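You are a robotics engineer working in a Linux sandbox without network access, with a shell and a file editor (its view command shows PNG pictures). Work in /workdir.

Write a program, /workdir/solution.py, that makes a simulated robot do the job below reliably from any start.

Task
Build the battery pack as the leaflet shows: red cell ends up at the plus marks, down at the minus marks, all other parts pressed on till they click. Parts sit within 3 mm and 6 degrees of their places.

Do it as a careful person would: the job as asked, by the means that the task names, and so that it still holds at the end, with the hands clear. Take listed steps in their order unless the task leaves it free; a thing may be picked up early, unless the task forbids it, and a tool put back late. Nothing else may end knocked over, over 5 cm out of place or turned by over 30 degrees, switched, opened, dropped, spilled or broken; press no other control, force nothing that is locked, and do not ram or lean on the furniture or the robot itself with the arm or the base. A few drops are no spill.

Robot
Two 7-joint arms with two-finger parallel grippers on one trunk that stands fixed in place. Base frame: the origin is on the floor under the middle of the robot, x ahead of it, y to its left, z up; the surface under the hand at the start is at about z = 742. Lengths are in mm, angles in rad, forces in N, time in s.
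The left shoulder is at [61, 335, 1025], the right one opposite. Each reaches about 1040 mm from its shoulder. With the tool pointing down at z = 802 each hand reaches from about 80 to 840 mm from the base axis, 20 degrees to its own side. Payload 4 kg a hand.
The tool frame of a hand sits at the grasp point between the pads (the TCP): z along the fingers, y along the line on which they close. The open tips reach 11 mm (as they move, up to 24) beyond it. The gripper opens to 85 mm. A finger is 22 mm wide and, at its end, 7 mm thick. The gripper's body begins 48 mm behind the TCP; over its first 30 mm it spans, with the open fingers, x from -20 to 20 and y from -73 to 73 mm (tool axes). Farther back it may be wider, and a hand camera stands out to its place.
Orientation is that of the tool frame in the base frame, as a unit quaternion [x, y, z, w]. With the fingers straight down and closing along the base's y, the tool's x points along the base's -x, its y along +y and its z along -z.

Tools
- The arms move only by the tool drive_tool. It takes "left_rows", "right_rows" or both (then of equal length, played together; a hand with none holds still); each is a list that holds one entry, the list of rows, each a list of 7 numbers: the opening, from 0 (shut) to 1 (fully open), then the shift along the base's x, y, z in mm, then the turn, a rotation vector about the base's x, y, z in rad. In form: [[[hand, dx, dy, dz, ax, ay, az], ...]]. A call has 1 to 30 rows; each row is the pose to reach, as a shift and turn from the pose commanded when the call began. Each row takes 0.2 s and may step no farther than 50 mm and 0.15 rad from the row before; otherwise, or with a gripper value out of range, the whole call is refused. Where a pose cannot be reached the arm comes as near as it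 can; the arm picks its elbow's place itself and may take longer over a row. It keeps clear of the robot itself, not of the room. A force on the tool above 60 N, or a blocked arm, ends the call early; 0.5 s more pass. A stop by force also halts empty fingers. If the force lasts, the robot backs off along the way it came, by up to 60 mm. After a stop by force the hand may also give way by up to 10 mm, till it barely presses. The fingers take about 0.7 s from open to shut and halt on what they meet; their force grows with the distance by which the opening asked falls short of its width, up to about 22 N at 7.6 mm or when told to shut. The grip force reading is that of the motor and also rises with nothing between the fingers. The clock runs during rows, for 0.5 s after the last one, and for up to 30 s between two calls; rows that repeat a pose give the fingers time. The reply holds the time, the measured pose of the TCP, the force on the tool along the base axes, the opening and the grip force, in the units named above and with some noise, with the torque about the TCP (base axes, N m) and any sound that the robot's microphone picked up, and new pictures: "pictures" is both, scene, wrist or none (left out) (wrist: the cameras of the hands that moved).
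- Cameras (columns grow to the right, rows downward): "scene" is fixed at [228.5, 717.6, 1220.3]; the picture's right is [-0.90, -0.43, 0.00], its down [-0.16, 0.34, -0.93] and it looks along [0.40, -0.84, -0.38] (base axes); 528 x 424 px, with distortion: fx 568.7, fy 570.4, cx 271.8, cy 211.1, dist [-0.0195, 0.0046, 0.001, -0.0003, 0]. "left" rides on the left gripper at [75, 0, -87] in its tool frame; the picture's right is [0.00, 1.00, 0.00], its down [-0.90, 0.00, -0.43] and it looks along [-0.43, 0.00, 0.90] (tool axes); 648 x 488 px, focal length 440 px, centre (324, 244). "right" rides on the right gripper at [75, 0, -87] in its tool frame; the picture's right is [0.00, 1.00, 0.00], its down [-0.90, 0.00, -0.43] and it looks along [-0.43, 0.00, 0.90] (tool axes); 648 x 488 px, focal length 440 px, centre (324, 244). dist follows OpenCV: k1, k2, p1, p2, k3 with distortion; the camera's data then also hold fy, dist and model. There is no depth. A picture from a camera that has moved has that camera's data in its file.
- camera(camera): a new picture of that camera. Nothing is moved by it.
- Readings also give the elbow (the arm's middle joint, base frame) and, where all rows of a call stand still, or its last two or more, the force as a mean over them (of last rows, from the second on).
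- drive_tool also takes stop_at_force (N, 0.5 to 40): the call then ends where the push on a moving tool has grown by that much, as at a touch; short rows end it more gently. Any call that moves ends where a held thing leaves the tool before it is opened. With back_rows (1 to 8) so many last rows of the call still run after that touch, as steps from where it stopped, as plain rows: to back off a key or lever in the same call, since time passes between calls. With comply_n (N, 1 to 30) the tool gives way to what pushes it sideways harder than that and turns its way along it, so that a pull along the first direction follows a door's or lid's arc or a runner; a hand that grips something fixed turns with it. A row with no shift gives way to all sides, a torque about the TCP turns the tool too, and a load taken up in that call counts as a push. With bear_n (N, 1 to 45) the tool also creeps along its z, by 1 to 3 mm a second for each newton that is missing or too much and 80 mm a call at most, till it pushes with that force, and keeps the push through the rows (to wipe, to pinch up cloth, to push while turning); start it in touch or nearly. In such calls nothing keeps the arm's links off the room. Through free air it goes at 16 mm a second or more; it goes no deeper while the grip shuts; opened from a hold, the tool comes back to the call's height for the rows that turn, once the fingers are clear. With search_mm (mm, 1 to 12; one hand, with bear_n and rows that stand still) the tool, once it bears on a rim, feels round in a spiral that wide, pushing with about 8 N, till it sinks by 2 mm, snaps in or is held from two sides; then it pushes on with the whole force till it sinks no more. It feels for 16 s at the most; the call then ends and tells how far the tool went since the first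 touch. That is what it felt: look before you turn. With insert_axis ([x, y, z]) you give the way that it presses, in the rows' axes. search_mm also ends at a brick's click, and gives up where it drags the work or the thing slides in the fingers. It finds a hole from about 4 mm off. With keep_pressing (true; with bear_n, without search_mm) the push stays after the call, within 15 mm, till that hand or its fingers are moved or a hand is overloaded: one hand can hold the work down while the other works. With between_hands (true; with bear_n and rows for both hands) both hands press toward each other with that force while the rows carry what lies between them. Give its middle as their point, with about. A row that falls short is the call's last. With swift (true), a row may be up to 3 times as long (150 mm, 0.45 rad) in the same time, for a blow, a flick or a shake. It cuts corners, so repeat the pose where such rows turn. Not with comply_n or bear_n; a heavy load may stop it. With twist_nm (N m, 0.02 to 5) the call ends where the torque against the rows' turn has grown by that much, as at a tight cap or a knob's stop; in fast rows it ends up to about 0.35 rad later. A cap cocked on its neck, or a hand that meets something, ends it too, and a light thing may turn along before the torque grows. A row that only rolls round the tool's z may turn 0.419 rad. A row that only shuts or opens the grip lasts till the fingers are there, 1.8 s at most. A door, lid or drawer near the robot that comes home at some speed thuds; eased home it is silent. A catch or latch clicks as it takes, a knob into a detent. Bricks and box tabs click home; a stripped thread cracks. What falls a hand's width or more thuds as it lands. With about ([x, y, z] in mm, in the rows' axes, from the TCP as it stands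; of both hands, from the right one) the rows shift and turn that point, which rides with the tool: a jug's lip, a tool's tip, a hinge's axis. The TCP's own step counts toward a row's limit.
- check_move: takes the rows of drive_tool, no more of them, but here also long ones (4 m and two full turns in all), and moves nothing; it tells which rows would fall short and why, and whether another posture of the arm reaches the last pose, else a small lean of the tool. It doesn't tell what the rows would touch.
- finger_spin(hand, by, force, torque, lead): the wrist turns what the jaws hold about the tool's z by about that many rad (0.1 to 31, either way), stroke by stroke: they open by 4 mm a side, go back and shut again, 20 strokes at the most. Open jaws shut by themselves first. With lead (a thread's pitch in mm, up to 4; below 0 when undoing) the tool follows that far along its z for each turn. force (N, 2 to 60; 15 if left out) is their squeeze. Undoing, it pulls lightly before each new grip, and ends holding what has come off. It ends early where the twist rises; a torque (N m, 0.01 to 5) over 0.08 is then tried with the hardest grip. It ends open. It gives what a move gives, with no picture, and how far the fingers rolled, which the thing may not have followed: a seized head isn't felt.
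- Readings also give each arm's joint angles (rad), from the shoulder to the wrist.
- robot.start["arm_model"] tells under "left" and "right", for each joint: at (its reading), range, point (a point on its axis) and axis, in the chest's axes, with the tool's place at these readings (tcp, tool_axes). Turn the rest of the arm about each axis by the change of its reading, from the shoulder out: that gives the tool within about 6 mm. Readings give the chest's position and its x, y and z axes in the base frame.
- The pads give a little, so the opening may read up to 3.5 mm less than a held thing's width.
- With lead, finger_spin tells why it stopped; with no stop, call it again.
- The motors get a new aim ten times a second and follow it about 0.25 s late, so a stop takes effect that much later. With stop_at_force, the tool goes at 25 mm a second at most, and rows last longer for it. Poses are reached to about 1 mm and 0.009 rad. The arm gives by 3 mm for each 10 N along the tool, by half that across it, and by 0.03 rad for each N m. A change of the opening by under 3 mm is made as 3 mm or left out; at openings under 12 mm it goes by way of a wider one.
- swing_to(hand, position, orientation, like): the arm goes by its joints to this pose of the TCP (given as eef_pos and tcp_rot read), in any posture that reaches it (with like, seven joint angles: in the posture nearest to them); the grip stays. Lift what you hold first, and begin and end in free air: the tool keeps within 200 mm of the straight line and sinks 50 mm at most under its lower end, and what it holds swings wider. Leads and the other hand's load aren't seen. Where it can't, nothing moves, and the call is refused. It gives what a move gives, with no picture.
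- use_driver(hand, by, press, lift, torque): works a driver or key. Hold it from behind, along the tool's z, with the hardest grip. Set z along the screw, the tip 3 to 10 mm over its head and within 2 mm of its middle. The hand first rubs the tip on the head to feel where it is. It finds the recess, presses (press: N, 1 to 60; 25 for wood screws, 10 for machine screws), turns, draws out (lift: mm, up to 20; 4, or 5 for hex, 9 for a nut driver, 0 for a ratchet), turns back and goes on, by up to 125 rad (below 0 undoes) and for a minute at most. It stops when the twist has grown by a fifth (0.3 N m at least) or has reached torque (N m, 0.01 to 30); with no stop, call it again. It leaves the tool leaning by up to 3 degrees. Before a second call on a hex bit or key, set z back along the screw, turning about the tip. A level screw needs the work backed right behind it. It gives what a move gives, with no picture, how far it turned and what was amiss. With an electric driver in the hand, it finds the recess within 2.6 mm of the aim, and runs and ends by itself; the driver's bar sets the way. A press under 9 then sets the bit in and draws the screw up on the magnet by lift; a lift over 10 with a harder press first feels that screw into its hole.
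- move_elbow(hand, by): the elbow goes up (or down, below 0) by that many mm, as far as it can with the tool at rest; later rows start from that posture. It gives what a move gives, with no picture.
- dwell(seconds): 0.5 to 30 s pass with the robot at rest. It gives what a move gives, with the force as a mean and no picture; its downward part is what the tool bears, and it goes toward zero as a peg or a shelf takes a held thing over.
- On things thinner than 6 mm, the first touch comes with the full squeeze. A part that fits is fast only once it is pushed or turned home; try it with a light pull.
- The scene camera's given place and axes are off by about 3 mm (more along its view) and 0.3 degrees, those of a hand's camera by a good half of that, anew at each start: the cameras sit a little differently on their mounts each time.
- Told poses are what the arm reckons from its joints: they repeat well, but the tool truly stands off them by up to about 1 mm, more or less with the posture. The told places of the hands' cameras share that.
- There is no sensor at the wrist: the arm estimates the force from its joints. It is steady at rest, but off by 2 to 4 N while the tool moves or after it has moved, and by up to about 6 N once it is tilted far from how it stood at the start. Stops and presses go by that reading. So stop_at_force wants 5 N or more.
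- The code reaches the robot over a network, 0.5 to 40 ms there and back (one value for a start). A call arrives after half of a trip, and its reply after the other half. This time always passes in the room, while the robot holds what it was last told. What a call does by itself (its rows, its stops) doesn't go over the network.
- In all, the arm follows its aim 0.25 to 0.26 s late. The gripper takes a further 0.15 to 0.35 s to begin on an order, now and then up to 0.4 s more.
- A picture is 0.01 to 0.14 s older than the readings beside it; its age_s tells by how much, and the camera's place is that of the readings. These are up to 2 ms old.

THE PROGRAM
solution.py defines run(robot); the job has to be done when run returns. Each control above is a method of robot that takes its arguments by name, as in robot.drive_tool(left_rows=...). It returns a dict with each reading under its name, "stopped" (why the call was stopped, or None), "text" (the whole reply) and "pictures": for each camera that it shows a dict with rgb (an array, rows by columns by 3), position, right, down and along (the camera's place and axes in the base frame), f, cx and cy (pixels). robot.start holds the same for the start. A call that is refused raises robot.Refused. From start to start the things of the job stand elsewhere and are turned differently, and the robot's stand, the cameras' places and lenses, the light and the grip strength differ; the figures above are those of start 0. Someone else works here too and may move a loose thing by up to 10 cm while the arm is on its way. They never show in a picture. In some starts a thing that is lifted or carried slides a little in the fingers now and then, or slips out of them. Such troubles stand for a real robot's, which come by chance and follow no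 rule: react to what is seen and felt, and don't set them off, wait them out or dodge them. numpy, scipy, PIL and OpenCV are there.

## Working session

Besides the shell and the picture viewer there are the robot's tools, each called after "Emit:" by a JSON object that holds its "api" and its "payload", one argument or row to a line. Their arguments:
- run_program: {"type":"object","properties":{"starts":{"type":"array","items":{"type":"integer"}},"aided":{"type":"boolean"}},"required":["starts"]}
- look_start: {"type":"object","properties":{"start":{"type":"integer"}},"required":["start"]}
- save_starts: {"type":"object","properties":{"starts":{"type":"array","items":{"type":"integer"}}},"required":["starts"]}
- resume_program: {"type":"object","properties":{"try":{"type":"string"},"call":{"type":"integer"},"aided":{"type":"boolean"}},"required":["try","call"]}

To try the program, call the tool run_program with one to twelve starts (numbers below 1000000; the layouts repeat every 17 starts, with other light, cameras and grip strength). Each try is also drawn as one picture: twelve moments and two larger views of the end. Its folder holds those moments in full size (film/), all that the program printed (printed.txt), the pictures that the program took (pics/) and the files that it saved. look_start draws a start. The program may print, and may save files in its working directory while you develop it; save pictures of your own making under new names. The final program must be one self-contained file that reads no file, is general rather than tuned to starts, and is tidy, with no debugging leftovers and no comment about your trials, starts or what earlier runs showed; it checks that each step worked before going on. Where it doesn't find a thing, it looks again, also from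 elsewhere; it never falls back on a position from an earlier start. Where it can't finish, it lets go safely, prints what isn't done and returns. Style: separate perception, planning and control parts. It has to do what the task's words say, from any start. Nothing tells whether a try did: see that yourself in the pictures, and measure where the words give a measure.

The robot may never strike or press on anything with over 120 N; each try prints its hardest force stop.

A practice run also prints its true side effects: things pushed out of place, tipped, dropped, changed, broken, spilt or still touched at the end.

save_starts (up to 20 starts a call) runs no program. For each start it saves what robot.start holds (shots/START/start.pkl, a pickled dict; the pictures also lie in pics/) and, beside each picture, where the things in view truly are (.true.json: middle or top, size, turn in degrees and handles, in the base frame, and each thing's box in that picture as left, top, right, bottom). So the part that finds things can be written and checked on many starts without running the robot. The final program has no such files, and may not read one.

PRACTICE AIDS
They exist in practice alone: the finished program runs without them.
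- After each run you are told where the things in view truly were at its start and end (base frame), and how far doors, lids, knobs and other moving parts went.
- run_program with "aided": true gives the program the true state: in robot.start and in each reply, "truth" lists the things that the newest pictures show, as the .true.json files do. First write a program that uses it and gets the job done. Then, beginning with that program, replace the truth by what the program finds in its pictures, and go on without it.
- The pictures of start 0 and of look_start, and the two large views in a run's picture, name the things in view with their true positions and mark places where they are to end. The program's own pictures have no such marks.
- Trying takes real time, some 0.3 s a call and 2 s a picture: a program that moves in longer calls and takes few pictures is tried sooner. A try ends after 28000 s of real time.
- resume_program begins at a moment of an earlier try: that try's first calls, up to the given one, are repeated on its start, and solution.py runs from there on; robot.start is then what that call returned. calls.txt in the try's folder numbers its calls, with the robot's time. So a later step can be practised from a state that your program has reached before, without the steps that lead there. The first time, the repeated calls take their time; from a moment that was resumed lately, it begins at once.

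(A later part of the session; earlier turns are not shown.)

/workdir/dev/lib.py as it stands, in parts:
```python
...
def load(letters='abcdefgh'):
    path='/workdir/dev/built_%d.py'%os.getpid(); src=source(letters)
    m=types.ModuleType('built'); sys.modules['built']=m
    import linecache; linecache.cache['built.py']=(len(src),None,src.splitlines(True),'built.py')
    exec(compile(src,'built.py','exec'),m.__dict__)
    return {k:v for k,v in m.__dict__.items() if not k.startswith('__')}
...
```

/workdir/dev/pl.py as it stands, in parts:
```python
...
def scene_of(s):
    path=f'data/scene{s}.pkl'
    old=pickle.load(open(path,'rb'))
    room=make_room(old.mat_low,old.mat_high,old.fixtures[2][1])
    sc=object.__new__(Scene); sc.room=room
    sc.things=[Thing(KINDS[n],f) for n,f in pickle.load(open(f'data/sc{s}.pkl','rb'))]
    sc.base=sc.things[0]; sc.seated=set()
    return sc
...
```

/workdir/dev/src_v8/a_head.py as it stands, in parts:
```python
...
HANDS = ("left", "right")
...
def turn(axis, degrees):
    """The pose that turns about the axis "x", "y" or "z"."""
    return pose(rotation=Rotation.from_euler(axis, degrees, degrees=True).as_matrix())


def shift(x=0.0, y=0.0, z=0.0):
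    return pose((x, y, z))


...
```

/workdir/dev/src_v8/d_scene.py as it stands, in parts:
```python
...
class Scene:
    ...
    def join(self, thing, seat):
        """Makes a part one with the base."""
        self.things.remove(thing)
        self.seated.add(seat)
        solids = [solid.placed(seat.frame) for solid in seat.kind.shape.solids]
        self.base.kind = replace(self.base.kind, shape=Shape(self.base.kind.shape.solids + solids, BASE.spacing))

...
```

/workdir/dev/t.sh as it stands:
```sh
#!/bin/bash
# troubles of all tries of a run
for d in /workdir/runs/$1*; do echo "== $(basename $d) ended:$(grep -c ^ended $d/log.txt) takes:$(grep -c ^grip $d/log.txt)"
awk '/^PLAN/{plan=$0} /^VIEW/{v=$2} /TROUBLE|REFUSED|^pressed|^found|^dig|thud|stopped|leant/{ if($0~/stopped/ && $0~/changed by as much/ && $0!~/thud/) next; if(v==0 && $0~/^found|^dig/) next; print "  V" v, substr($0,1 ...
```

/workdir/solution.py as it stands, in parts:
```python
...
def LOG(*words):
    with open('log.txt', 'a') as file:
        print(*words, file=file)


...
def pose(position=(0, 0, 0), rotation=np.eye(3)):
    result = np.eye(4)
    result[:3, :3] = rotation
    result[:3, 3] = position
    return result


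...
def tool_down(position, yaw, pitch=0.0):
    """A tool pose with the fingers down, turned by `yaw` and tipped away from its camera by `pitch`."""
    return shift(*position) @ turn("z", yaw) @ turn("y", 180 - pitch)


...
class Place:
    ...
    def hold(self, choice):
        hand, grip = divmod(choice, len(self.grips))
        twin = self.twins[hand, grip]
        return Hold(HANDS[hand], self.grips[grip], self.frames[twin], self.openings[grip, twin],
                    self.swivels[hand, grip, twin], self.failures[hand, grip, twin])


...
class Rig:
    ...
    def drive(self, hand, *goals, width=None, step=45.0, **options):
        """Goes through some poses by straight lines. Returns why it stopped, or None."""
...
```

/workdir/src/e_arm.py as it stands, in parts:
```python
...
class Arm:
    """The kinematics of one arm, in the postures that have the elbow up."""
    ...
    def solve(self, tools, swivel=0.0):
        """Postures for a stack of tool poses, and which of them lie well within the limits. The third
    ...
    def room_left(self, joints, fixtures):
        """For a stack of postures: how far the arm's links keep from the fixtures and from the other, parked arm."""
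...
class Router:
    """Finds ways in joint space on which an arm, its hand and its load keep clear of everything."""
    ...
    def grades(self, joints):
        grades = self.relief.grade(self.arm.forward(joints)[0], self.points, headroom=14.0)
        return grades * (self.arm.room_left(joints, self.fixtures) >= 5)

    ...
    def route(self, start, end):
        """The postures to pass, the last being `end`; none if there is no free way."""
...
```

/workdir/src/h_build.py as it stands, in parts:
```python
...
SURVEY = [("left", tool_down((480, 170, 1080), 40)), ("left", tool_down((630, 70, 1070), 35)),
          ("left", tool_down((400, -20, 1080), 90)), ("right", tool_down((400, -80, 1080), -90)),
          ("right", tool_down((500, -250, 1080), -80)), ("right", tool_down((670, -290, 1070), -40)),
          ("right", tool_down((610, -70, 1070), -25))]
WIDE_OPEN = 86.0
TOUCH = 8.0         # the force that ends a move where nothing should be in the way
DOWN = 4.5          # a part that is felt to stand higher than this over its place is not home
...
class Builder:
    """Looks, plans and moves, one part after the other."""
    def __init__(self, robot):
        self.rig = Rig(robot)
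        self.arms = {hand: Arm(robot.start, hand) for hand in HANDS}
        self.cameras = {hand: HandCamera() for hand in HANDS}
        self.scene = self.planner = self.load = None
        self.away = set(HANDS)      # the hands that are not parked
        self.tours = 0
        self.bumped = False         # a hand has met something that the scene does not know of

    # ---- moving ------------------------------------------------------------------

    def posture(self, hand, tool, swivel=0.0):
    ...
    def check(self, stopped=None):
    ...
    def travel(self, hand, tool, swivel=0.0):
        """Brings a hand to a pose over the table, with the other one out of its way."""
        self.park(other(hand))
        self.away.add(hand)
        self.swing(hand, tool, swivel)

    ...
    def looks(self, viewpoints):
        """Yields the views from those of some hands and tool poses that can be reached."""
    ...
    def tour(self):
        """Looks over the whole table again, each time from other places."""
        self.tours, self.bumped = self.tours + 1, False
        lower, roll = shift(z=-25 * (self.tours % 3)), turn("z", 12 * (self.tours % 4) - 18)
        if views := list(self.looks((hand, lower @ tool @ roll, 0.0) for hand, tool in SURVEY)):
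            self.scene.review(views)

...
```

Emit:
{"api": "run_program", "payload": {
  "starts": [700,701,702,703,704,705,706,707],
  "aided": true
}}

```text
start 700: the program ran to its end; ended at 1030 s after 493 calls; force stops 0; side effects: none; picture: runs/057_start700/film.png
truly, at the start (base frame, mm): battery pack base middle [561.0, -113.0, 783.0], turned -95.0 degrees; teal battery cell middle [579.0, 104.0, 777.0], turned 121.0 degrees; teal battery cell middle [568.0, 191.0, 781.0], turned -94.0 degrees; teal battery cell middle [608.0, 189.0, 781.0], turned -94.0 degrees; teal battery cell middle [759.0, 193.0, 777.0], turned -148.0 degrees; teal battery cell middle [551.0, 240.0, 781.0], turned -94.0 degrees; teal battery cell middle [591.0, 238.0, 781.0], turned -94.0 degrees; teal battery cell middle [662.0, 238.0, 781.0], turned 35.0 degrees; upper cell holder middle [685.0, 3.0, 751.0], turned -87.0 degrees; blue cell link middle [387.0, -30.0, 751.0], turned -56.0 degrees; blue cell link middle [569.0, -378.0, 753.0], turned -2.0 degrees; blue cell link middle [810.0, -366.0, 753.0], turned 85.0 degrees; red terminal cap middle [477.0, -162.0, 756.0], turned 128.0 degrees; green protection module middle [411.0, -344.0, 750.0], turned 149.0 degrees; orange blade fuse middle [362.0, -206.0, 745.0], turned -23.0 degrees; white spacer bar middle [533.0, 336.0, 754.0], turned -93.0 degrees
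truly, at the end (base frame, mm): battery pack base middle [558.0, -113.0, 783.0], turned -94.0 degrees; teal battery cell middle [560.0, -86.0, 782.0], turned 112.0 degrees; teal battery cell middle [557.0, -138.0, 782.0], turned -138.0 degrees; teal battery cell middle [562.0, -60.0, 782.0], turned -60.0 degrees; teal battery cell middle [552.0, -190.0, 782.0], turned 104.0 degrees; teal battery cell middle [555.0, -164.0, 782.0], turned -128.0 degrees; teal battery cell middle [559.0, -113.0, 782.0], turned -153.0 degrees; teal battery cell middle [564.0, -34.0, 782.0], turned 64.0 degrees; upper cell holder middle [558.0, -112.0, 818.0], turned -94.0 degrees; blue cell link middle [558.0, -125.0, 829.0], turned -94.0 degrees; blue cell link middle [561.0, -73.0, 829.0], turned 86.0 degrees; blue cell link middle [554.0, -177.0, 829.0], turned -94.0 degrees; red terminal cap middle [564.0, -34.0, 832.0], turned 70.0 degrees; green protection module middle [547.0, -269.0, 763.0], turned -94.0 degrees; orange blade fuse middle [569.0, 38.0, 766.0], turned -93.0 degrees
Setback with cell 5 (red end up): the cell slipped out of the hand.
Setback with cell 7 (red end up): the cell slipped out of the hand.
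Setback with cell 2 (red end down): the cell slipped out of the hand.
Setback with the holder: the holder slipped out of the hand.
Setback with the link on cells 2 and 3: the link slipped out of the hand.
Setback with the module: the module slipped out of the hand.
Setback with the module: the module slipped out of the hand.
Setback with the fuse: the fuse slipped out of the hand.
Setback with the fuse: the fuse slipped out of the hand.
The battery pack is built.

start 701: the program ran to its end; ended at 909 s after 433 calls; force stops 0; side effects: none; picture: runs/057_start701/film.png
truly, at the start (base frame, mm): battery pack base middle [615.0, -113.0, 783.0], turned -92.0 degrees; teal battery cell middle [443.0, 7.0, 775.0], turned 104.0 degrees; teal battery cell middle [620.0, 120.0, 781.0], turned -93.0 degrees; teal battery cell middle [660.0, 118.0, 781.0], turned -93.0 degrees; teal battery cell middle [700.0, 116.0, 781.0], turned -93.0 degrees; teal battery cell middle [602.0, 169.0, 781.0], turned -93.0 degrees; teal battery cell middle [642.0, 167.0, 781.0], turned -93.0 degrees; teal battery cell middle [725.0, 254.0, 777.0], turned -48.0 degrees; upper cell holder middle [732.0, -60.0, 751.0], turned -96.0 degrees; blue cell link middle [430.0, -162.0, 751.0], turned 168.0 degrees; blue cell link middle [373.0, -231.0, 751.0], turned 130.0 degrees; blue cell link middle [642.0, -343.0, 753.0], turned 100.0 degrees; red terminal cap middle [542.0, -199.0, 756.0], turned -69.0 degrees; green protection module middle [562.0, -376.0, 752.0], turned -14.0 degrees; orange blade fuse middle [461.0, -289.0, 745.0], turned -77.0 degrees; cell rack middle [641.0, 143.0, 752.0], turned -3.0 degrees
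truly, at the end (base frame, mm): battery pack base middle [616.0, -113.0, 783.0], turned -92.0 degrees; teal battery cell middle [618.0, -34.0, 782.0], turned 22.0 degrees; teal battery cell middle [615.0, -138.0, 782.0], turned -117.0 degrees; teal battery cell middle [617.0, -59.0, 782.0], turned -58.0 degrees; teal battery cell middle [614.0, -164.0, 782.0], turned -103.0 degrees; teal battery cell middle [616.0, -112.0, 782.0], turned -148.0 degrees; teal battery cell middle [617.0, -86.0, 782.0], turned -84.0 degrees; upper cell holder middle [616.0, -112.0, 818.0], turned -92.0 degrees; blue cell link middle [613.0, -177.0, 829.0], turned 88.0 degrees; blue cell link middle [615.0, -125.0, 829.0], turned 88.0 degrees; blue cell link middle [617.0, -73.0, 829.0], turned 88.0 degrees; red terminal cap middle [619.0, -34.0, 833.0], turned -157.0 degrees; green protection module middle [611.0, -269.0, 763.0], turned -92.0 degrees; orange blade fuse middle [620.0, 39.0, 766.0], turned 88.0 degrees
Setback with cell 4 (red end down): the cell slipped out of the hand.
Setback with cell 6 (red end down): the cell slipped out of the hand.
Setback with the link on cells 6 and 7: the link slipped out of the hand.
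Setback with the link on cells 6 and 7: the link slipped out of the hand.
Setback with the cap: the cap slipped out of the hand.
Setback with the cap: the cap slipped out of the hand.
Setback with the fuse: the fuse slipped out of the hand.
The battery pack is built.

start 702: the program ran to its end; ended at 1177 s after 536 calls; force stops 0; side effects: none; picture: runs/057_start702/film.png
truly, at the start (base frame, mm): battery pack base middle [352.0, 29.0, 781.0], turned -85.0 degrees; teal battery cell middle [512.0, 22.0, 777.0], turned -100.0 degrees; teal battery cell middle [553.0, 167.0, 781.0], turned -90.0 degrees; teal battery cell middle [593.0, 167.0, 781.0], turned -90.0 degrees; teal battery cell middle [558.0, 87.0, 777.0], turned -45.0 degrees; teal battery cell middle [533.0, 215.0, 781.0], turned -90.0 degrees; teal battery cell middle [573.0, 215.0, 781.0], turned -90.0 degrees; teal battery cell middle [736.0, 172.0, 777.0], turned -6.0 degrees; upper cell holder middle [659.0, 8.0, 751.0], turned -93.0 degrees; blue cell link middle [420.0, -202.0, 751.0], turned -131.0 degrees; blue cell link middle [544.0, -146.0, 753.0], turned -23.0 degrees; blue cell link middle [549.0, -90.0, 753.0], turned 4.0 degrees; red terminal cap middle [511.0, -348.0, 756.0], turned -70.0 degrees; green protection module middle [444.0, -280.0, 751.0], turned 56.0 degrees; orange blade fuse middle [572.0, -247.0, 748.0], turned 17.0 degrees; fuse stand middle [604.0, -299.0, 750.0], turned 25.0 degrees
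truly, at the end (base frame, mm): battery pack base middle [351.0, 31.0, 781.0], turned -85.0 degrees; teal battery cell middle [348.0, 58.0, 780.0], turned -105.0 degrees; teal battery cell middle [346.0, 83.0, 780.0], turned -50.0 degrees; teal battery cell middle [343.0, 110.0, 780.0], turned 12.0 degrees; upper cell holder middle [351.0, 32.0, 816.0], turned -85.0 degrees; blue cell link middle [357.0, -33.0, 827.0], turned -85.0 degrees; blue cell link middle [352.0, 19.0, 827.0], turned -85.0 degrees; blue cell link middle [347.0, 71.0, 827.0], turned 95.0 degrees; red terminal cap middle [343.0, 110.0, 830.0], turned -72.0 degrees; green protection module middle [365.0, -125.0, 761.0], turned -85.0 degrees; orange blade fuse middle [336.0, 182.0, 764.0], turned 95.0 degrees
Setback with cell 5 (red end up): the cell slipped out of the hand.
Setback with cell 5 (red end up): the cell slipped out of the hand.
Setback with cell 7 (red end up): the cell slipped out of the hand.
Setback with the holder: the holder slipped out of the hand.
Setback with the link on cells 6 and 7: the link slipped out of the hand.
Setback with the link on cells 6 and 7: no hand can get at the link.
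Setback with the module: the module slipped out of the hand.
Setback with the module: the module slipped out of the hand.
Setback with the fuse: the robot refused a move: it found no way there; nothing moved.
Setback with the fuse: the fuse slipped out of the hand.
The battery pack is built.

start 703: the program ran to its end; ended at 823 s after 406 calls; force stops 0; side effects: none; picture: runs/057_start703/film.png
truly, at the start (base frame, mm): battery pack base middle [388.0, -23.0, 783.0], turned -113.0 degrees; teal battery cell middle [527.0, 184.0, 781.0], turned -88.0 degrees; teal battery cell middle [576.0, 111.0, 752.0], turned -177.0 degrees; teal battery cell middle [607.0, 186.0, 781.0], turned -88.0 degrees; teal battery cell middle [713.0, 87.0, 777.0], turned 75.0 degrees; teal battery cell middle [546.0, 232.0, 781.0], turned -88.0 degrees; teal battery cell middle [586.0, 233.0, 781.0], turned -88.0 degrees; teal battery cell middle [720.0, 202.0, 777.0], turned -87.0 degrees; upper cell holder middle [668.0, -21.0, 751.0], turned -90.0 degrees; blue cell link middle [417.0, -260.0, 751.0], turned 5.0 degrees; blue cell link middle [582.0, -48.0, 753.0], turned -29.0 degrees; blue cell link middle [781.0, -334.0, 753.0], turned -160.0 degrees; red terminal cap middle [617.0, -306.0, 756.0], turned 173.0 degrees; green protection module middle [558.0, -303.0, 752.0], turned 4.0 degrees; orange blade fuse middle [568.0, -201.0, 747.0], turned -137.0 degrees; cell rack middle [587.0, 209.0, 752.0], turned 2.0 degrees
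truly, at the end (base frame, mm): battery pack base middle [389.0, -24.0, 783.0], turned -112.0 degrees; teal battery cell middle [419.0, 49.0, 782.0], turned -66.0 degrees; teal battery cell middle [379.0, -47.0, 781.0], turned 32.0 degrees; teal battery cell middle [409.0, 24.0, 781.0], turned -78.0 degrees; teal battery cell middle [360.0, -95.0, 781.0], turned 124.0 degrees; teal battery cell middle [390.0, -24.0, 781.0], turned -162.0 degrees; teal battery cell middle [370.0, -72.0, 781.0], turned -123.0 degrees; teal battery cell middle [399.0, 1.0, 781.0], turned -113.0 degrees; upper cell holder middle [390.0, -24.0, 817.0], turned -112.0 degrees; blue cell link middle [385.0, -36.0, 828.0], turned 68.0 degrees; blue cell link middle [404.0, 12.0, 828.0], turned 68.0 degrees; blue cell link middle [365.0, -84.0, 827.0], turned -112.0 degrees; red terminal cap middle [419.0, 49.0, 831.0], turned -177.0 degrees; green protection module middle [330.0, -170.0, 761.0], turned -112.0 degrees; orange blade fuse middle [446.0, 115.0, 766.0], turned -111.0 degrees
Setback with cell 3 (red end up): the cell slipped out of the hand.
Setback with cell 5 (red end up): the cell slipped out of the hand.
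Setback with cell 5 (red end up): the cell slipped out of the hand.
Setback with cell 7 (red end up): the cell slipped out of the hand.
Setback with cell 7 (red end up): the cell slipped out of the hand.
Setback with cell 7 (red end up): no hand can get at the cell.
Setback with the holder: the holder slipped out of the hand.
Setback with the link on cells 2 and 3: the fingers missed the link.
The battery pack is built.

start 704: the program ran to its end; ended at 1157 s after 555 calls; force stops 0; side effects: none; picture: runs/057_start704/film.png
truly, at the start (base frame, mm): battery pack base middle [585.0, -189.0, 783.0], turned -91.0 degrees; teal battery cell middle [300.0, -46.0, 775.0], turned 148.0 degrees; teal battery cell middle [553.0, 67.0, 781.0], turned -90.0 degrees; teal battery cell middle [593.0, 67.0, 781.0], turned -90.0 degrees; teal battery cell middle [643.0, 25.0, 777.0], turned 4.0 degrees; teal battery cell middle [533.0, 115.0, 781.0], turned -90.0 degrees; teal battery cell middle [573.0, 115.0, 781.0], turned -90.0 degrees; teal battery cell middle [659.0, 178.0, 777.0], turned -107.0 degrees; upper cell holder middle [684.0, -138.0, 751.0], turned -91.0 degrees; blue cell link middle [690.0, -473.0, 753.0], turned 62.0 degrees; blue cell link middle [482.0, -483.0, 753.0], turned 90.0 degrees; blue cell link middle [557.0, -468.0, 753.0], turned 89.0 degrees; red terminal cap middle [626.0, -476.0, 756.0], turned 77.0 degrees; green protection module middle [490.0, -158.0, 752.0], turned 163.0 degrees; orange blade fuse middle [812.0, -471.0, 747.0], turned 45.0 degrees; cell rack middle [573.0, 91.0, 752.0], turned 0.0 degrees
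truly, at the end (base frame, mm): battery pack base middle [585.0, -187.0, 783.0], turned -91.0 degrees; teal battery cell middle [584.0, -265.0, 782.0], turned -109.0 degrees; teal battery cell middle [587.0, -108.0, 782.0], turned -144.0 degrees; teal battery cell middle [585.0, -187.0, 782.0], turned -125.0 degrees; teal battery cell middle [586.0, -161.0, 782.0], turned -10.0 degrees; teal battery cell middle [586.0, -135.0, 782.0], turned -159.0 degrees; teal battery cell middle [584.0, -239.0, 782.0], turned 164.0 degrees; teal battery cell middle [585.0, -212.0, 782.0], turned 146.0 degrees; upper cell holder middle [585.0, -186.0, 818.0], turned -91.0 degrees; blue cell link middle [586.0, -147.0, 829.0], turned 89.0 degrees; blue cell link middle [584.0, -251.0, 829.0], turned 89.0 degrees; blue cell link middle [585.0, -199.0, 829.0], turned 89.0 degrees; red terminal cap middle [586.0, -108.0, 832.0], turned 77.0 degrees; green protection module middle [583.0, -344.0, 763.0], turned -91.0 degrees; orange blade fuse middle [587.0, -36.0, 766.0], turned 89.0 degrees
Setback with cell 1 (red end up): the cell slipped out of the hand.
Setback with cell 3 (red end up): the cell slipped out of the hand.
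Setback with cell 3 (red end up): the cell slipped out of the hand.
Setback with cell 5 (red end up): the cell slipped out of the hand.
Setback with cell 5 (red end up): the cell slipped out of the hand.
Setback with cell 7 (red end up): the cell slipped out of the hand.
Setback with cell 4 (red end down): the cell slipped out of the hand.
Setback with cell 6 (red end down): the cell slipped out of the hand.
Setback with cell 6 (red end down): the cell slipped out of the hand.
Setback with the module: the module slipped out of the hand.
Setback with the module: the module slipped out of the hand.
The battery pack is built.

start 705: the program ran to its end; ended at 1234 s after 546 calls; force stops 0; side effects: none; picture: runs/057_start705/film.png
truly, at the start (base frame, mm): battery pack base middle [568.0, -172.0, 783.0], turned -90.0 degrees; teal battery cell middle [496.0, 7.0, 777.0], turned -129.0 degrees; teal battery cell middle [561.0, 64.0, 781.0], turned -92.0 degrees; teal battery cell middle [601.0, 63.0, 781.0], turned -92.0 degrees; teal battery cell middle [700.0, 47.0, 766.0], turned -125.0 degrees; teal battery cell middle [543.0, 112.0, 781.0], turned -92.0 degrees; teal battery cell middle [583.0, 111.0, 781.0], turned -92.0 degrees; teal battery cell middle [713.0, 105.0, 752.0], turned 85.0 degrees; upper cell holder middle [371.0, -83.0, 750.0], turned -4.0 degrees; blue cell link middle [682.0, -496.0, 753.0], turned 24.0 degrees; blue cell link middle [404.0, -212.0, 751.0], turned -168.0 degrees; blue cell link middle [521.0, -438.0, 753.0], turned 57.0 degrees; red terminal cap middle [411.0, -384.0, 754.0], turned -4.0 degrees; green protection module middle [637.0, -429.0, 752.0], turned 47.0 degrees; orange blade fuse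 middle [495.0, -360.0, 747.0], turned -50.0 degrees; fuse stand middle [673.0, -328.0, 750.0], turned 0.0 degrees
truly, at the end (base frame, mm): battery pack base middle [568.0, -172.0, 783.0], turned -90.0 degrees; teal battery cell middle [568.0, -145.0, 782.0], turned -65.0 degrees; teal battery cell middle [568.0, -93.0, 782.0], turned -34.0 degrees; teal battery cell middle [568.0, -172.0, 782.0], turned -150.0 degrees; teal battery cell middle [569.0, -249.0, 782.0], turned 124.0 degrees; teal battery cell middle [568.0, -119.0, 782.0], turned -148.0 degrees; teal battery cell middle [568.0, -224.0, 782.0], turned -111.0 degrees; teal battery cell middle [569.0, -197.0, 782.0], turned -168.0 degrees; upper cell holder middle [568.0, -171.0, 818.0], turned -90.0 degrees; blue cell link middle [568.0, -184.0, 829.0], turned 90.0 degrees; blue cell link middle [568.0, -236.0, 829.0], turned 90.0 degrees; blue cell link middle [568.0, -132.0, 829.0], turned 90.0 degrees; red terminal cap middle [568.0, -93.0, 832.0], turned -61.0 degrees; green protection module middle [569.0, -329.0, 763.0], turned -90.0 degrees; orange blade fuse middle [568.0, -21.0, 766.0], turned 90.0 degrees
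Setback with cell 1 (red end up): the cell slipped out of the hand.
Setback with cell 3 (red end up): the cell slipped out of the hand.
Setback with cell 3 (red end up): the cell slipped out of the hand.
Setback with cell 5 (red end up): the cell slipped out of the hand.
Setback with cell 5 (red end up): the cell slipped out of the hand.
Setback with cell 5 (red end up): the cell slipped out of the hand.
Setback with cell 2 (red end down): the cell slipped out of the hand.
Setback with the holder: the fingers missed the holder.
Setback with the link on cells 4 and 5: the link slipped out of the hand.
Setback with the link on cells 4 and 5: the link slipped out of the hand.
Setback with the link on cells 6 and 7: the link slipped out of the hand.
Setback with the cap: the cap slipped out of the hand.
The battery pack is built.

start 706: the program ran to its end; ended at 1133 s after 533 calls; force stops 0; side effects: none; picture: runs/057_start706/film.png
truly, at the start (base frame, mm): battery pack base middle [397.0, -73.0, 783.0], turned -19.0 degrees; teal battery cell middle [583.0, 61.0, 777.0], turned -97.0 degrees; teal battery cell middle [556.0, 187.0, 781.0], turned -89.0 degrees; teal battery cell middle [596.0, 187.0, 781.0], turned -89.0 degrees; teal battery cell middle [703.0, 184.0, 752.0], turned 95.0 degrees; teal battery cell middle [535.0, 235.0, 781.0], turned -89.0 degrees; teal battery cell middle [575.0, 235.0, 781.0], turned -89.0 degrees; teal battery cell middle [646.0, 234.0, 781.0], turned 146.0 degrees; upper cell holder middle [634.0, -11.0, 751.0], turned -93.0 degrees; blue cell link middle [750.0, -314.0, 753.0], turned 90.0 degrees; blue cell link middle [396.0, -237.0, 751.0], turned 169.0 degrees; blue cell link middle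 [467.0, -297.0, 753.0], turned -45.0 degrees; red terminal cap middle [580.0, -347.0, 756.0], turned 111.0 degrees; green protection module middle [833.0, -301.0, 752.0], turned -85.0 degrees; orange blade fuse middle [627.0, -192.0, 747.0], turned -40.0 degrees; cell rack middle [576.0, 211.0, 752.0], turned 1.0 degrees
truly, at the end (base frame, mm): battery pack base middle [397.0, -74.0, 783.0], turned -19.0 degrees; upper cell holder middle [396.0, -74.0, 817.0], turned -19.0 degrees; blue cell link middle [408.0, -78.0, 828.0], turned 161.0 degrees; blue cell link middle [359.0, -61.0, 828.0], turned 161.0 degrees; blue cell link middle [457.0, -95.0, 828.0], turned -19.0 degrees; red terminal cap middle [322.0, -49.0, 830.0], turned -100.0 degrees; green protection module middle [546.0, -125.0, 763.0], turned -19.0 degrees; orange blade fuse middle [254.0, -26.0, 764.0], turned -19.0 degrees
Setback with cell 5 (red end up): the cell slipped out of the hand.
Setback with cell 5 (red end up): the cell slipped out of the hand.
Setback with cell 2 (red end down): the cell slipped out of the hand.
Setback with cell 2 (red end down): the cell slipped out of the hand.
Setback with cell 4 (red end down): the cell slipped out of the hand.
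Setback with cell 4 (red end down): the cell slipped out of the hand.
Setback with cell 6 (red end down): the cell is not where it was.
Setback with cell 6 (red end down): the cell slipped out of the hand.
Setback with cell 6 (red end down): the cell slipped out of the hand.
Setback with the link on cells 2 and 3: the link slipped out of the hand.
Setback with the cap: the cap slipped out of the hand.
The battery pack is built.

start 707: the program ran to its end; ended at 1300 s after 661 calls; force stops 0; side effects: none; picture: runs/057_start707/film.png
truly, at the start (base frame, mm): battery pack base middle [545.0, -90.0, 783.0], turned -96.0 degrees; teal battery cell middle [500.0, 147.0, 781.0], turned -89.0 degrees; teal battery cell middle [540.0, 147.0, 781.0], turned -89.0 degrees; teal battery cell middle [580.0, 148.0, 781.0], turned -89.0 degrees; teal battery cell middle [686.0, 163.0, 777.0], turned 154.0 degrees; teal battery cell middle [519.0, 195.0, 781.0], turned -89.0 degrees; teal battery cell middle [559.0, 195.0, 781.0], turned -89.0 degrees; teal battery cell middle [717.0, 247.0, 777.0], turned -22.0 degrees; upper cell holder middle [663.0, -14.0, 751.0], turned -83.0 degrees; blue cell link middle [610.0, -332.0, 753.0], turned 126.0 degrees; blue cell link middle [532.0, -345.0, 753.0], turned -81.0 degrees; blue cell link middle [381.0, -153.0, 751.0], turned -170.0 degrees; red terminal cap middle [421.0, -253.0, 754.0], turned 161.0 degrees; green protection module middle [430.0, 39.0, 750.0], turned -31.0 degrees; orange blade fuse middle [768.0, -308.0, 747.0], turned 75.0 degrees; cell rack middle [559.0, 171.0, 752.0], turned 1.0 degrees
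truly, at the end (base frame, mm): battery pack base middle [545.0, -90.0, 783.0], turned -96.0 degrees; teal battery cell middle [193.0, -6.0, 56.0], turned -137.0 degrees; teal battery cell middle [543.0, -115.0, 782.0], turned -104.0 degrees; teal battery cell middle [538.0, -166.0, 782.0], turned 37.0 degrees; teal battery cell middle [548.0, -63.0, 782.0], turned 139.0 degrees; teal battery cell middle [545.0, -88.0, 782.0], turned -55.0 degrees; teal battery cell middle [551.0, -37.0, 782.0], turned -43.0 degrees; teal battery cell middle [553.0, -11.0, 782.0], turned 4.0 degrees; upper cell holder middle [663.0, -14.0, 751.0], turned -83.0 degrees; blue cell link middle [610.0, -332.0, 753.0], turned 126.0 degrees; blue cell link middle [532.0, -345.0, 753.0], turned -81.0 degrees; blue cell link middle [381.0, -153.0, 751.0], turned -170.0 degrees; red terminal cap middle [421.0, -253.0, 754.0], turned 161.0 degrees; green protection module middle [430.0, 39.0, 750.0], turned -33.0 degrees; orange blade fuse middle [768.0, -308.0, 747.0], turned 75.0 degrees
Setback with cell 5 (red end up): the cell slipped out of the hand.
Setback with cell 7 (red end up): the cell slipped out of the hand.
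Setback with cell 4 (red end down): the cell slipped out of the hand.
Setback with cell 6 (red end down): no cell is to be found.
Setback with cell 6 (red end down): no cell is to be found.
Setback with cell 6 (red end down): no cell is to be found.
Setback with cell 6 (red end down): no cell is to be found.
Setback with cell 6 (red end down): no cell is to be found.
Setback with cell 6 (red end down): no cell is to be found.
Setback with cell 6 (red end down): no cell is to be found.
Setback with cell 6 (red end down): no cell is to be found.
Setback with cell 6 (red end down): no cell is to be found.
Setback with cell 6 (red end down): no cell is to be found.
Setback with cell 6 (red end down): no cell is to be found.
Setback with cell 6 (red end down): no cell is to be found.
Setback with cell 6 (red end down): no cell is to be found.
Setback with cell 6 (red end down): no cell is to be found.
Setback with cell 6 (red end down): no cell is to be found.
Setback with cell 6 (red end down): no cell is to be found.
Setback with cell 6 (red end down): no cell is to be found.
Setback with cell 6 (red end down): no cell is to be found.
Setback with cell 6 (red end down): no cell is to be found.
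Setback with cell 6 (red end down): no cell is to be found.
Stopped: cell 6 (red end down) could not be fitted: no cell is to be found. Not fitted: cell 6 (red end down), the holder, the link on cells 2 and 3, the link on cells 4 and 5, the link on cells 6 and 7, the cap, the module, the fuse.
```

```bash
cd /workdir; grep -c "slipped out" runs/057*/printed.txt | tr '\n' ' '; echo; grep -E "^PLAN|made|^found|thud" runs/057_start707/log.txt | cut -c1-120 | sed -n 7,32p; echo ---701; sed -n '/PLAN the cap/,/PLAN the module/p' runs/057_start701/log.txt | grep -E "PLAN|ended|pushed|pressed|snap|confirm|found cap" | cut -c1-110; echo ---702; grep -E -B3 "REFUSED" runs/057_start702/log.txt | cut -c1-170 | head -30; grep -c REFUSED runs/05[467]*/log.txt | grep -v :0
```

```text
runs/057_start700/printed.txt:9 runs/057_start701/printed.txt:7 runs/057_start702/printed.txt:8 runs/057_start703/printed.txt:6 runs/057_start704/printed.txt:11 runs/057_start705/printed.txt:11 runs/057_start706/printed.txt:10 runs/057_start707/printed.txt:3 
found cell [501. 147. 781.] up [0. 0. 1.]
found cell [541. 147. 781.] up [0. 0. 1.]
found cell [580. 147. 781.] up [ 0. -0. -1.]
found cell [520. 194. 781.] up [ 0.  0. -1.]
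found cell [560. 195. 781.] up [ 0. -0. -1.]
found link [ 531. -345.  753.] up [ 0. -0.  1.]
found link [ 610. -332.  753.] up [0. 0. 1.]
found link [ 380. -153.  751.] up [ 0. -0.  1.]
found module [431.  39. 750.] up [-0.  0.  1.]
found fuse [ 768. -307.  747.] up [0.   1.   0.03]
found cap [ 420. -253.  754.] up [0. 0. 1.]
PLAN cell 1 (red end up) [718. 247. 777.] left seats 1.5 6
PLAN cell 3 (red end up) [687. 164. 777.] left seats 0.0 6
PLAN cell 5 (red end up) [501. 147. 781.] right seats 0.0 6
TROUBLE (made) drop at [546. -50. 942.]
    call 127.3  elbow -211.0 ['heard: thud']
PLAN cell 5 (red end up) [541. 148. 781.] left seats 0.0 6
PLAN cell 7 (red end up) [580. 148. 781.] left table 38.0 16
PLAN cell 7 (red end up) [360. 156. 751.] left seats 15.8 9
found cell [353. 138. 751.] up [ 0.  1. -0.]
PLAN cell 7 (red end up) [354. 138. 751.] left seats 15.5 9
PLAN cell 2 (red end down) [560. 195. 781.] left seats 1.5 19
PLAN cell 4 (red end down) [520. 195. 781.] left seats 1.2 19
found cell [519. 195. 781.] up [-0. -0. -1.]
PLAN cell 4 (red end down) [519. 194. 781.] left seats 1.5 19
---701
PLAN the cap [ 541. -199.  757.] left seats 6.2 12
found cap [742. -64. 754.] up [-0.  1. -0.]
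PLAN the cap [742. -64. 754.] right table 28.5 5
found cap [458. 293. 752.] up [ 0.28  0.96 -0.  ]
PLAN the cap [458. 293. 752.] left seats 15.6 14
ended [0.1 0.1 1.3] [0.8 1.  2.5] clicks 4
pushed [-0.1  0.1  1.2] [0.8 1.6 2.5] clicks 4
    call 730.1 stopped in row 19 (left hand): the force on the tool changed by as much as was asked; the comma
pressed [ 0.4 -0.3  1.2] [ 0.9 -0.7  3. ] clicks 5
confirm cap [ 1.2 -1.5  0.1] [-2.7  5.6  0.8] found 0.71 len 220
PLAN the module [ 561. -377.  752.] right seats 1.4 71
---702
grip 29.0 servo [1.2 0.2 2.7] [ 0.7 -1.3  5.1]
    call 1023.0  elbow -366.1 []
    call 1026.4  elbow -122.0 []
REFUSED [ 0.785  0.792  0.044  1.555  0.389  1.185 -1.717] [ 1.64  0.77  0.    1.74  1.32  1.17 -2.56]
    call 1028.4  elbow -52.0 []
REFUSED [ 1.23   0.784  0.052  1.641  0.836  1.169 -2.126] [ 1.64  0.77  0.    1.74  1.32  1.17 -2.56]
    call 1029.8  elbow -37.0 []
REFUSED [ 1.445  0.778  0.044  1.686  1.066  1.164 -2.337] [ 1.64  0.77  0.    1.74  1.32  1.17 -2.56]
    call 1030.9  elbow -36.0 []
    call 1031.9  elbow -36.0 []
REFUSED [ 1.576  0.773  0.021  1.716  1.227  1.168 -2.478] [ 1.64  0.77  0.    1.74  1.32  1.17 -2.56]
runs/057_start702/log.txt:4
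```

```bash
cd /workdir && python - <<'EOF'
def sub(path, old, new):
    s=open(path).read(); assert s.count(old)==1,(path,old,s.count(old)); open(path,'w').write(s.replace(old,new))
sub('src/h_build.py','''        self.tours, self.bumped = self.tours + 1, False
        lower, roll = shift(z=-25 * (self.tours % 3)), turn("z", 12 * (self.tours % 4) - 18)
        if views := list(self.looks((hand, lower @ tool @ roll, 0.0) for hand, tool in SURVEY)):
''','''        self.bumped = False
        aside, roll = next(self.tours)
        if views := list(self.looks((hand, shift(*aside) @ tool @ turn("z", roll), 0.0) for hand, tool in SURVEY)):
''')
sub('src/h_build.py','''        self.tours = 0
''','''        self.tours = itertools.cycle(TOURS)
''')
sub('src/h_build.py','''WIDE_OPEN = 86.0
''','''TOURS = [((0, 0, -25), -6), ((-110, 0, -25), 6), ((60, 50, -10), 18), ((-60, 70, -50), -18), ((50, -50, 0), 6),
         ((-100, -50, -25), -12)]       # how the poses of the survey are shifted and rolled for later looks
WIDE_OPEN = 86.0
''')
EOF
cat > dev/cover2.py <<'EOF'
from pl import *
X,Y=np.meshgrid(np.arange(1000,199,-50),np.arange(450,-651,-50),indexing='ij'); P=np.stack([X,Y,np.full(X.shape,750)],-1); best=np.zeros(X.shape,int)
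sc=scene_of(int(sys.argv[1])); st=pickle.load(open(f'shots/{sys.argv[1]}/start.pkl','rb')); arms={h:Arm(st,h) for h in HANDS}
for aside,roll in TOURS:
    n=np.zeros(X.shape,int); ok=[]
    for h,T in SURVEY:
        T=shift(*aside)@T@turn('z',roll); q,good=arms[h].solve(T[None]); room=arms[h].room_left(q,sc.room.fixtures)[0]
        r=Router(arms[h],sc,85,[]); way=r.route(arms[h].hub,q[0])
        ok.append(f'{int(good[0])}/{room:.0f}/g{r.grades(q)[0]}/{len(way)}')
        if not (good[0] and way): continue
        c=(T@[75,0,-87,1])[:3]; R=T[:3,:3]; q=P-c; z=q@(R@[-.43,0,.9]); u=324+440*(q@R[:,1])/z; v=244+440*(q@(R@[-.9,0,-.43]))/z
        n+=(z>0)&(u>20)&(u<628)&(v>20)&(v<468)&~((v>250)&(abs(u-324)>90)&(abs(u-324)<90+(v-230)*1.2))
    print(aside,ok); best=np.maximum(best,n)
if len(sys.argv)>2:
  print('     '+' '.join('%3d'%(y//50) for y in Y[0]))
  for x,row in zip(X[:,0],best): print('%4d '%x+' '.join('%3s'%(k or '.') for k in row))
EOF
python dev/cover2.py 1 v; python dev/cover2.py 15;  python dev/cover2.py 13
```

```text
(0, 0, -25) ['1/291/g4/1', '1/254/g4/1', '1/168/g4/1', '1/134/g4/1', '1/109/g4/1', '1/104/g4/1', '1/163/g4/1']
(-110, 0, -25) ['1/291/g4/1', '1/258/g4/1', '1/168/g4/1', '1/112/g4/1', '1/93/g4/1', '1/99/g4/1', '1/151/g4/1']
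(60, 50, -10) ['1/306/g4/1', '0/201/g4/1', '1/218/g4/1', '1/156/g4/1', '1/125/g4/1', '0/124/g4/1', '0/185/g4/1']
(-60, 70, -50) ['1/266/g4/1', '1/256/g4/1', '1/238/g4/1', '1/148/g4/1', '1/120/g4/1', '1/124/g4/1', '1/178/g4/1']
(50, -50, 0) ['1/308/g4/1', '0/223/g4/1', '1/118/g4/1', '1/129/g4/1', '1/95/g4/1', '0/79/g4/1', '0/156/g4/1']
(-100, -50, -25) ['1/291/g4/1', '1/208/g4/1', '1/118/g4/1', '1/91/g4/1', '1/88/g4/1', '1/80/g4/1', '1/139/g4/1']
       9   8   7   6   5   4   3   2   1   0  -1  -2  -3  -4  -5  -6  -7  -8  -9 -10 -11 -12 -13
1000   .   .   .   .   1   .   1   .   .   1   .   1   2   2   .   .   .   1   1   1   1   .   .
 950   .   1   1   1   1   .   2   .   .   1   1   1   2   2   1   1   1   1   1   1   1   1   .
 900   1   1   1   1   1   1   2   1   1   1   2   1   2   2   1   1   1   1   1   1   1   1   .
 850   1   2   1   1   1   1   3   2   1   1   2   3   2   2   2   1   2   2   1   1   1   1   .
 800   1   1   2   2   1   1   3   3   2   1   2   3   2   2   2   2   2   2   2   1   1   1   .
 750   1   1   1   2   3   1   3   3   3   3   2   3   2   3   2   3   2   2   2   2   1   1   .
 700   1   1   2   2   3   3   3   3   3   3   3   3   4   3   3   4   3   2   2   2   1   2   1
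 650   1   1   2   2   3   3   4   4   4   4   4   3   4   4   4   3   2   3   2   2   2   2   2
 600   2   2   2   2   2   3   4   4   4   5   4   4   5   4   3   4   3   3   2   2   2   2   2
 550   2   2   2   2   3   4   4   5   4   4   4   4   3   4   4   4   4   2   3   3   2   2   2
 500   2   2   2   3   3   4   4   5   4   4   5   3   2   3   4   4   3   3   3   2   2   2   2
 450   2   2   2   2   3   3   3   3   3   3   4   3   3   3   3   3   3   3   3   3   2   2   1
 400   1   2   2   3   3   3   3   2   3   2   2   3   2   3   3   3   2   2   2   3   2   1   1
 350   1   2   2   2   3   2   3   3   2   2   2   2   2   3   3   2   2   3   2   2   1   1   1
 300   2   2   2   2   2   2   2   2   2   2   2   2   2   2   2   2   2   2   2   2   2   .   .
 250   1   2   2   2   2   2   2   2   2   2   2   2   2   2   2   2   2   2   1   1   1   1   1
 200   .   1   2   2   2   2   1   1   2   2   2   2   2   2   2   2   2   2   2   1   1   1   1
(0, 0, -25) ['1/291/g4/1', '1/253/g4/1', '1/168/g4/1', '1/234/g4/1', '1/209/g4/1', '1/204/g4/1', '1/258/g4/1']
(-110, 0, -25) ['1/291/g4/1', '1/258/g4/1', '1/168/g4/1', '1/212/g4/1', '1/193/g4/1', '1/199/g4/1', '1/251/g4/1']
(60, 50, -10) ['1/306/g4/1', '0/200/g4/1', '1/218/g4/1', '1/218/g4/1', '1/225/g4/1', '0/224/g4/1', '0/223/g4/1']
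(-60, 70, -50) ['1/266/g4/1', '1/256/g4/1', '1/238/g4/1', '1/198/g4/1', '1/220/g4/1', '1/224/g4/1', '1/188/g4/1']
(50, -50, 0) ['1/308/g4/1', '0/198/g4/1', '1/118/g4/1', '1/229/g4/1', '1/195/g4/1', '0/179/g4/1', '0/256/g4/1']
(-100, -50, -25) ['1/291/g4/1', '1/208/g4/1', '1/118/g4/1', '1/191/g4/1', '1/188/g4/1', '1/180/g4/1', '1/239/g4/1']
(0, 0, -25) ['1/292/g4/1', '1/258/g4/1', '1/168/g4/1', '1/135/g4/1', '1/109/g4/1', '1/104/g4/1', '1/163/g4/1']
(-110, 0, -25) ['1/358/g4/1', '1/258/g4/1', '1/168/g4/1', '1/113/g4/1', '1/93/g4/1', '1/100/g4/1', '1/151/g4/1']
(60, 50, -10) ['1/307/g4/1', '0/250/g4/1', '1/218/g4/1', '1/157/g4/1', '1/125/g4/1', '0/124/g4/1', '0/185/g4/1']
(-60, 70, -50) ['1/331/g4/1', '1/257/g4/1', '1/238/g4/1', '1/148/g4/1', '1/120/g4/1', '1/124/g4/1', '1/178/g4/1']
(50, -50, 0) ['1/308/g4/1', '0/225/g4/1', '1/118/g4/1', '1/129/g4/1', '1/95/g4/1', '0/79/g4/1', '0/156/g4/1']
(-100, -50, -25) ['1/308/g4/1', '1/208/g4/1', '1/118/g4/1', '1/91/g4/1', '1/88/g4/1', '1/81/g4/1', '1/139/g4/1']
```

```bash
cd /workdir && python - <<'EOF'
s=open('src/h_build.py').read()
a=s.index('TOURS = ['); b=s.index('WIDE_OPEN = 86')
s=s[:a]+'''# How the poses of the survey are shifted and rolled for the later looks over the table.
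TOURS = [((0, 0, -25), -6), ((-110, 0, -25), 6), ((0, 20, -50), 18), ((-60, 70, -50), -18), ((-100, -50, 0), -12)]
'''+s[b:]
open('src/h_build.py','w').write(s)
EOF
python dev/cover2.py 1; cat > dev/hide.py <<'EOF'
"""appends a hook that lays the first carried cell down near the table's front edge, unknown to the program (practice only)"""
open('/workdir/solution.py','a').write('''

_insert = Builder.insert
_DONE = []
def insert(self, seat, hold):
    if not _DONE and self.load.hand == "left":
        _DONE.append(1)
        hand, room = self.load.hand, self.scene.room
        frame = shift(room.mat_low[0] - 222, 290, 776) @ pose(rotation=hold.frame[:3, :3])
        tool = tool_down((frame[0, 3], frame[1, 3], 0), 70)
        tool[2, 3] = 776 - (self.rig.tool(hand) @ self.load.frame - self.rig.tool(hand))[2, 3]
        self.travel(hand, shift(z=100) @ tool)
        self.rig.drive(hand, shift(z=-3) @ tool, step=20, stop_at_force=6)
        self.rig.drive(hand, width=45)
        self.rig.drive(hand, shift(z=100) @ tool, step=20)
        LOG('TROUBLE (made) hidden at', tool[:3, 3].round())
        load, self.load = self.load, None
        self.travel(hand, tool_down((600, -50, 1000), 30))
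        self.load = load
        self.rig.drive(hand, width=0)
        self.check()
    _insert(self, seat, hold)
Builder.insert = insert
''')
EOF
dev/make.sh && python dev/hide.py
```

```text
(0, 0, -25) ['1/291/g4/1', '1/254/g4/1', '1/168/g4/1', '1/134/g4/1', '1/109/g4/1', '1/104/g4/1', '1/163/g4/1']
(-110, 0, -25) ['1/291/g4/1', '1/258/g4/1', '1/168/g4/1', '1/112/g4/1', '1/93/g4/1', '1/99/g4/1', '1/151/g4/1']
(0, 20, -50) ['1/266/g4/1', '1/254/g4/1', '1/188/g4/1', '1/141/g4/1', '1/116/g4/1', '1/113/g4/1', '1/169/g4/1']
(-60, 70, -50) ['1/266/g4/1', '1/256/g4/1', '1/238/g4/1', '1/148/g4/1', '1/120/g4/1', '1/124/g4/1', '1/178/g4/1']
(-100, -50, 0) ['1/308/g4/1', '1/208/g4/1', '1/118/g4/1', '1/88/g4/1', '1/87/g4/1', '1/80/g4/1', '1/139/g4/1']
2116 solution.py
```

Emit:
{"api": "run_program", "payload": {
  "starts": [715,724],
  "aided": true
}}

```text
start 715: the program ran to its end; ended at 752 s after 366 calls; force stops 0; side effects: none; picture: runs/058_start715/film.png
truly, at the start (base frame, mm): battery pack base middle [568.0, -72.0, 783.0], turned -90.0 degrees; teal battery cell middle [497.0, 135.0, 777.0], turned 168.0 degrees; teal battery cell middle [553.0, 167.0, 781.0], turned -90.0 degrees; teal battery cell middle [593.0, 167.0, 781.0], turned -90.0 degrees; teal battery cell middle [640.0, 115.0, 777.0], turned 52.0 degrees; teal battery cell middle [533.0, 215.0, 781.0], turned -90.0 degrees; teal battery cell middle [573.0, 215.0, 781.0], turned -90.0 degrees; teal battery cell middle [773.0, 255.0, 777.0], turned 160.0 degrees; upper cell holder middle [434.0, -77.0, 749.0], turned -86.0 degrees; blue cell link middle [552.0, -294.0, 753.0], turned -115.0 degrees; blue cell link middle [751.0, -302.0, 753.0], turned 168.0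 degrees; blue cell link middle [406.0, -258.0, 751.0], turned 19.0 degrees; red terminal cap middle [651.0, -341.0, 756.0], turned 25.0 degrees; green protection module middle [659.0, -96.0, 752.0], turned -107.0 degrees; orange blade fuse middle [425.0, -311.0, 745.0], turned -27.0 degrees; cell rack middle [573.0, 191.0, 752.0], turned 0.0 degrees
truly, at the end (base frame, mm): battery pack base middle [569.0, -72.0, 783.0], turned -90.0 degrees; teal battery cell middle [569.0, 8.0, 782.0], turned -149.0 degrees; teal battery cell middle [569.0, -44.0, 782.0], turned -147.0 degrees; teal battery cell middle [568.0, -18.0, 782.0], turned -60.0 degrees; teal battery cell middle [569.0, -149.0, 782.0], turned 34.0 degrees; teal battery cell middle [569.0, -122.0, 782.0], turned -111.0 degrees; teal battery cell middle [569.0, -70.0, 782.0], turned -136.0 degrees; teal battery cell middle [569.0, -96.0, 782.0], turned 132.0 degrees; upper cell holder middle [569.0, -71.0, 818.0], turned -90.0 degrees; blue cell link middle [569.0, -32.0, 829.0], turned -90.0 degrees; blue cell link middle [569.0, -136.0, 829.0], turned 90.0 degrees; blue cell link middle [569.0, -84.0, 829.0], turned 90.0 degrees; red terminal cap middle [569.0, 7.0, 832.0], turned 43.0 degrees; green protection module middle [569.0, -228.0, 763.0], turned -90.0 degrees; orange blade fuse middle [568.0, 80.0, 766.0], turned 90.0 degrees
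Setback with cell 1 (red end up): the cell slipped out of the hand.
Setback with the link on cells 6 and 7: the fingers missed the link.
The battery pack is built.

start 724: the program ran to its end; ended at 686 s after 342 calls; force stops 0; side effects: none; picture: runs/058_start724/film.png
truly, at the start (base frame, mm): battery pack base middle [545.0, -90.0, 783.0], turned -96.0 degrees; teal battery cell middle [500.0, 147.0, 781.0], turned -89.0 degrees; teal battery cell middle [540.0, 147.0, 781.0], turned -89.0 degrees; teal battery cell middle [580.0, 148.0, 781.0], turned -89.0 degrees; teal battery cell middle [686.0, 163.0, 777.0], turned 154.0 degrees; teal battery cell middle [519.0, 195.0, 781.0], turned -89.0 degrees; teal battery cell middle [559.0, 195.0, 781.0], turned -89.0 degrees; teal battery cell middle [717.0, 247.0, 777.0], turned -22.0 degrees; upper cell holder middle [663.0, -14.0, 751.0], turned -83.0 degrees; blue cell link middle [610.0, -332.0, 753.0], turned 126.0 degrees; blue cell link middle [532.0, -345.0, 753.0], turned -81.0 degrees; blue cell link middle [381.0, -153.0, 751.0], turned -170.0 degrees; red terminal cap middle [421.0, -253.0, 754.0], turned 161.0 degrees; green protection module middle [430.0, 39.0, 750.0], turned -31.0 degrees; orange blade fuse middle [768.0, -308.0, 747.0], turned 75.0 degrees; cell rack middle [559.0, 171.0, 752.0], turned 1.0 degrees
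truly, at the end (base frame, mm): battery pack base middle [546.0, -90.0, 783.0], turned -96.0 degrees; teal battery cell middle [554.0, -11.0, 782.0], turned -44.0 degrees; teal battery cell middle [543.0, -114.0, 782.0], turned -153.0 degrees; teal battery cell middle [551.0, -37.0, 782.0], turned -67.0 degrees; teal battery cell middle [548.0, -62.0, 782.0], turned 132.0 degrees; teal battery cell middle [540.0, -141.0, 782.0], turned -110.0 degrees; teal battery cell middle [546.0, -89.0, 782.0], turned -144.0 degrees; teal battery cell middle [538.0, -166.0, 782.0], turned -133.0 degrees; upper cell holder middle [546.0, -89.0, 818.0], turned -96.0 degrees; blue cell link middle [539.0, -153.0, 829.0], turned 84.0 degrees; blue cell link middle [550.0, -50.0, 829.0], turned -96.0 degrees; blue cell link middle [544.0, -102.0, 829.0], turned -96.0 degrees; red terminal cap middle [554.0, -11.0, 832.0], turned 114.0 degrees; green protection module middle [530.0, -246.0, 763.0], turned -96.0 degrees; orange blade fuse middle [561.0, 61.0, 766.0], turned 85.0 degrees
Setback with cell 1 (red end up): the cell slipped out of the hand.
The battery pack is built.
```

```bash
cd /workdir && dev/t.sh 058 | cut -c1-100; cat dev/force.py | head -5; sed -n 1,12p dev/synl.sh
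```

```text
== 058_start715 ended:14 takes:18
 V1 TROUBLE (made) hidden at [236. 290. 811.] <cell 1 (red end up) [641. 115. 777.] left seats 1.5 6
 V1 TROUBLE the cell slipped out of the hand <cell 1 (red end up) [641. 115. 777.] left seats 1.5 6
 V3 dig cell 24 [708. 63. 795.] 0.17 
 V4 dig cell 24 [690. 96. 829.] 0.16 
 V5 dig cell 24 [711. 109. 832.] 0.14 
 V12 found cell [204. 360. 751.] up [0. -1. -0.] 
 V55 TROUBLE the fingers missed the link <the link on cells 6 and 7 [751. -303. 753.] right seats 3.
 V57 found link [712. -341. 754.] up [-0. 0. 1.] 
== 058_start724 ended:15 takes:16
 V1 TROUBLE (made) hidden at [236. 290. 811.] <cell 1 (red end up) [719. 248. 777.] left seats 1.5 6
 V1 TROUBLE the cell slipped out of the hand <cell 1 (red end up) [719. 248. 777.] left seats 1.5 6
 V3 dig cell 24 [736. 67. 839.] 0.34 
 V4 dig cell 24 [744. 75. 834.] 0.26 
 V5 dig cell 24 [761. 84. 820.] 0.23 
 V12 found cell [284. 321. 751.] up [0. 1. 0.] 
"""python dev/force.py: appends to solution.py a practice-only hook that exercises the turn-over and the drag"""
open('/workdir/solution.py','a').write('''

_insert, _choose = Builder.insert, Planner.choose
_DONE = set()
#!/bin/bash
# runs syn.py on the listed seeds with two processes
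export OMP_NUM_THREADS=1 OPENBLAS_NUM_THREADS=1
echo "$@" | xargs -n $(( ($# + 1) / 2 )) -P2 python dev/syn.py -l | cut -c1-200
```

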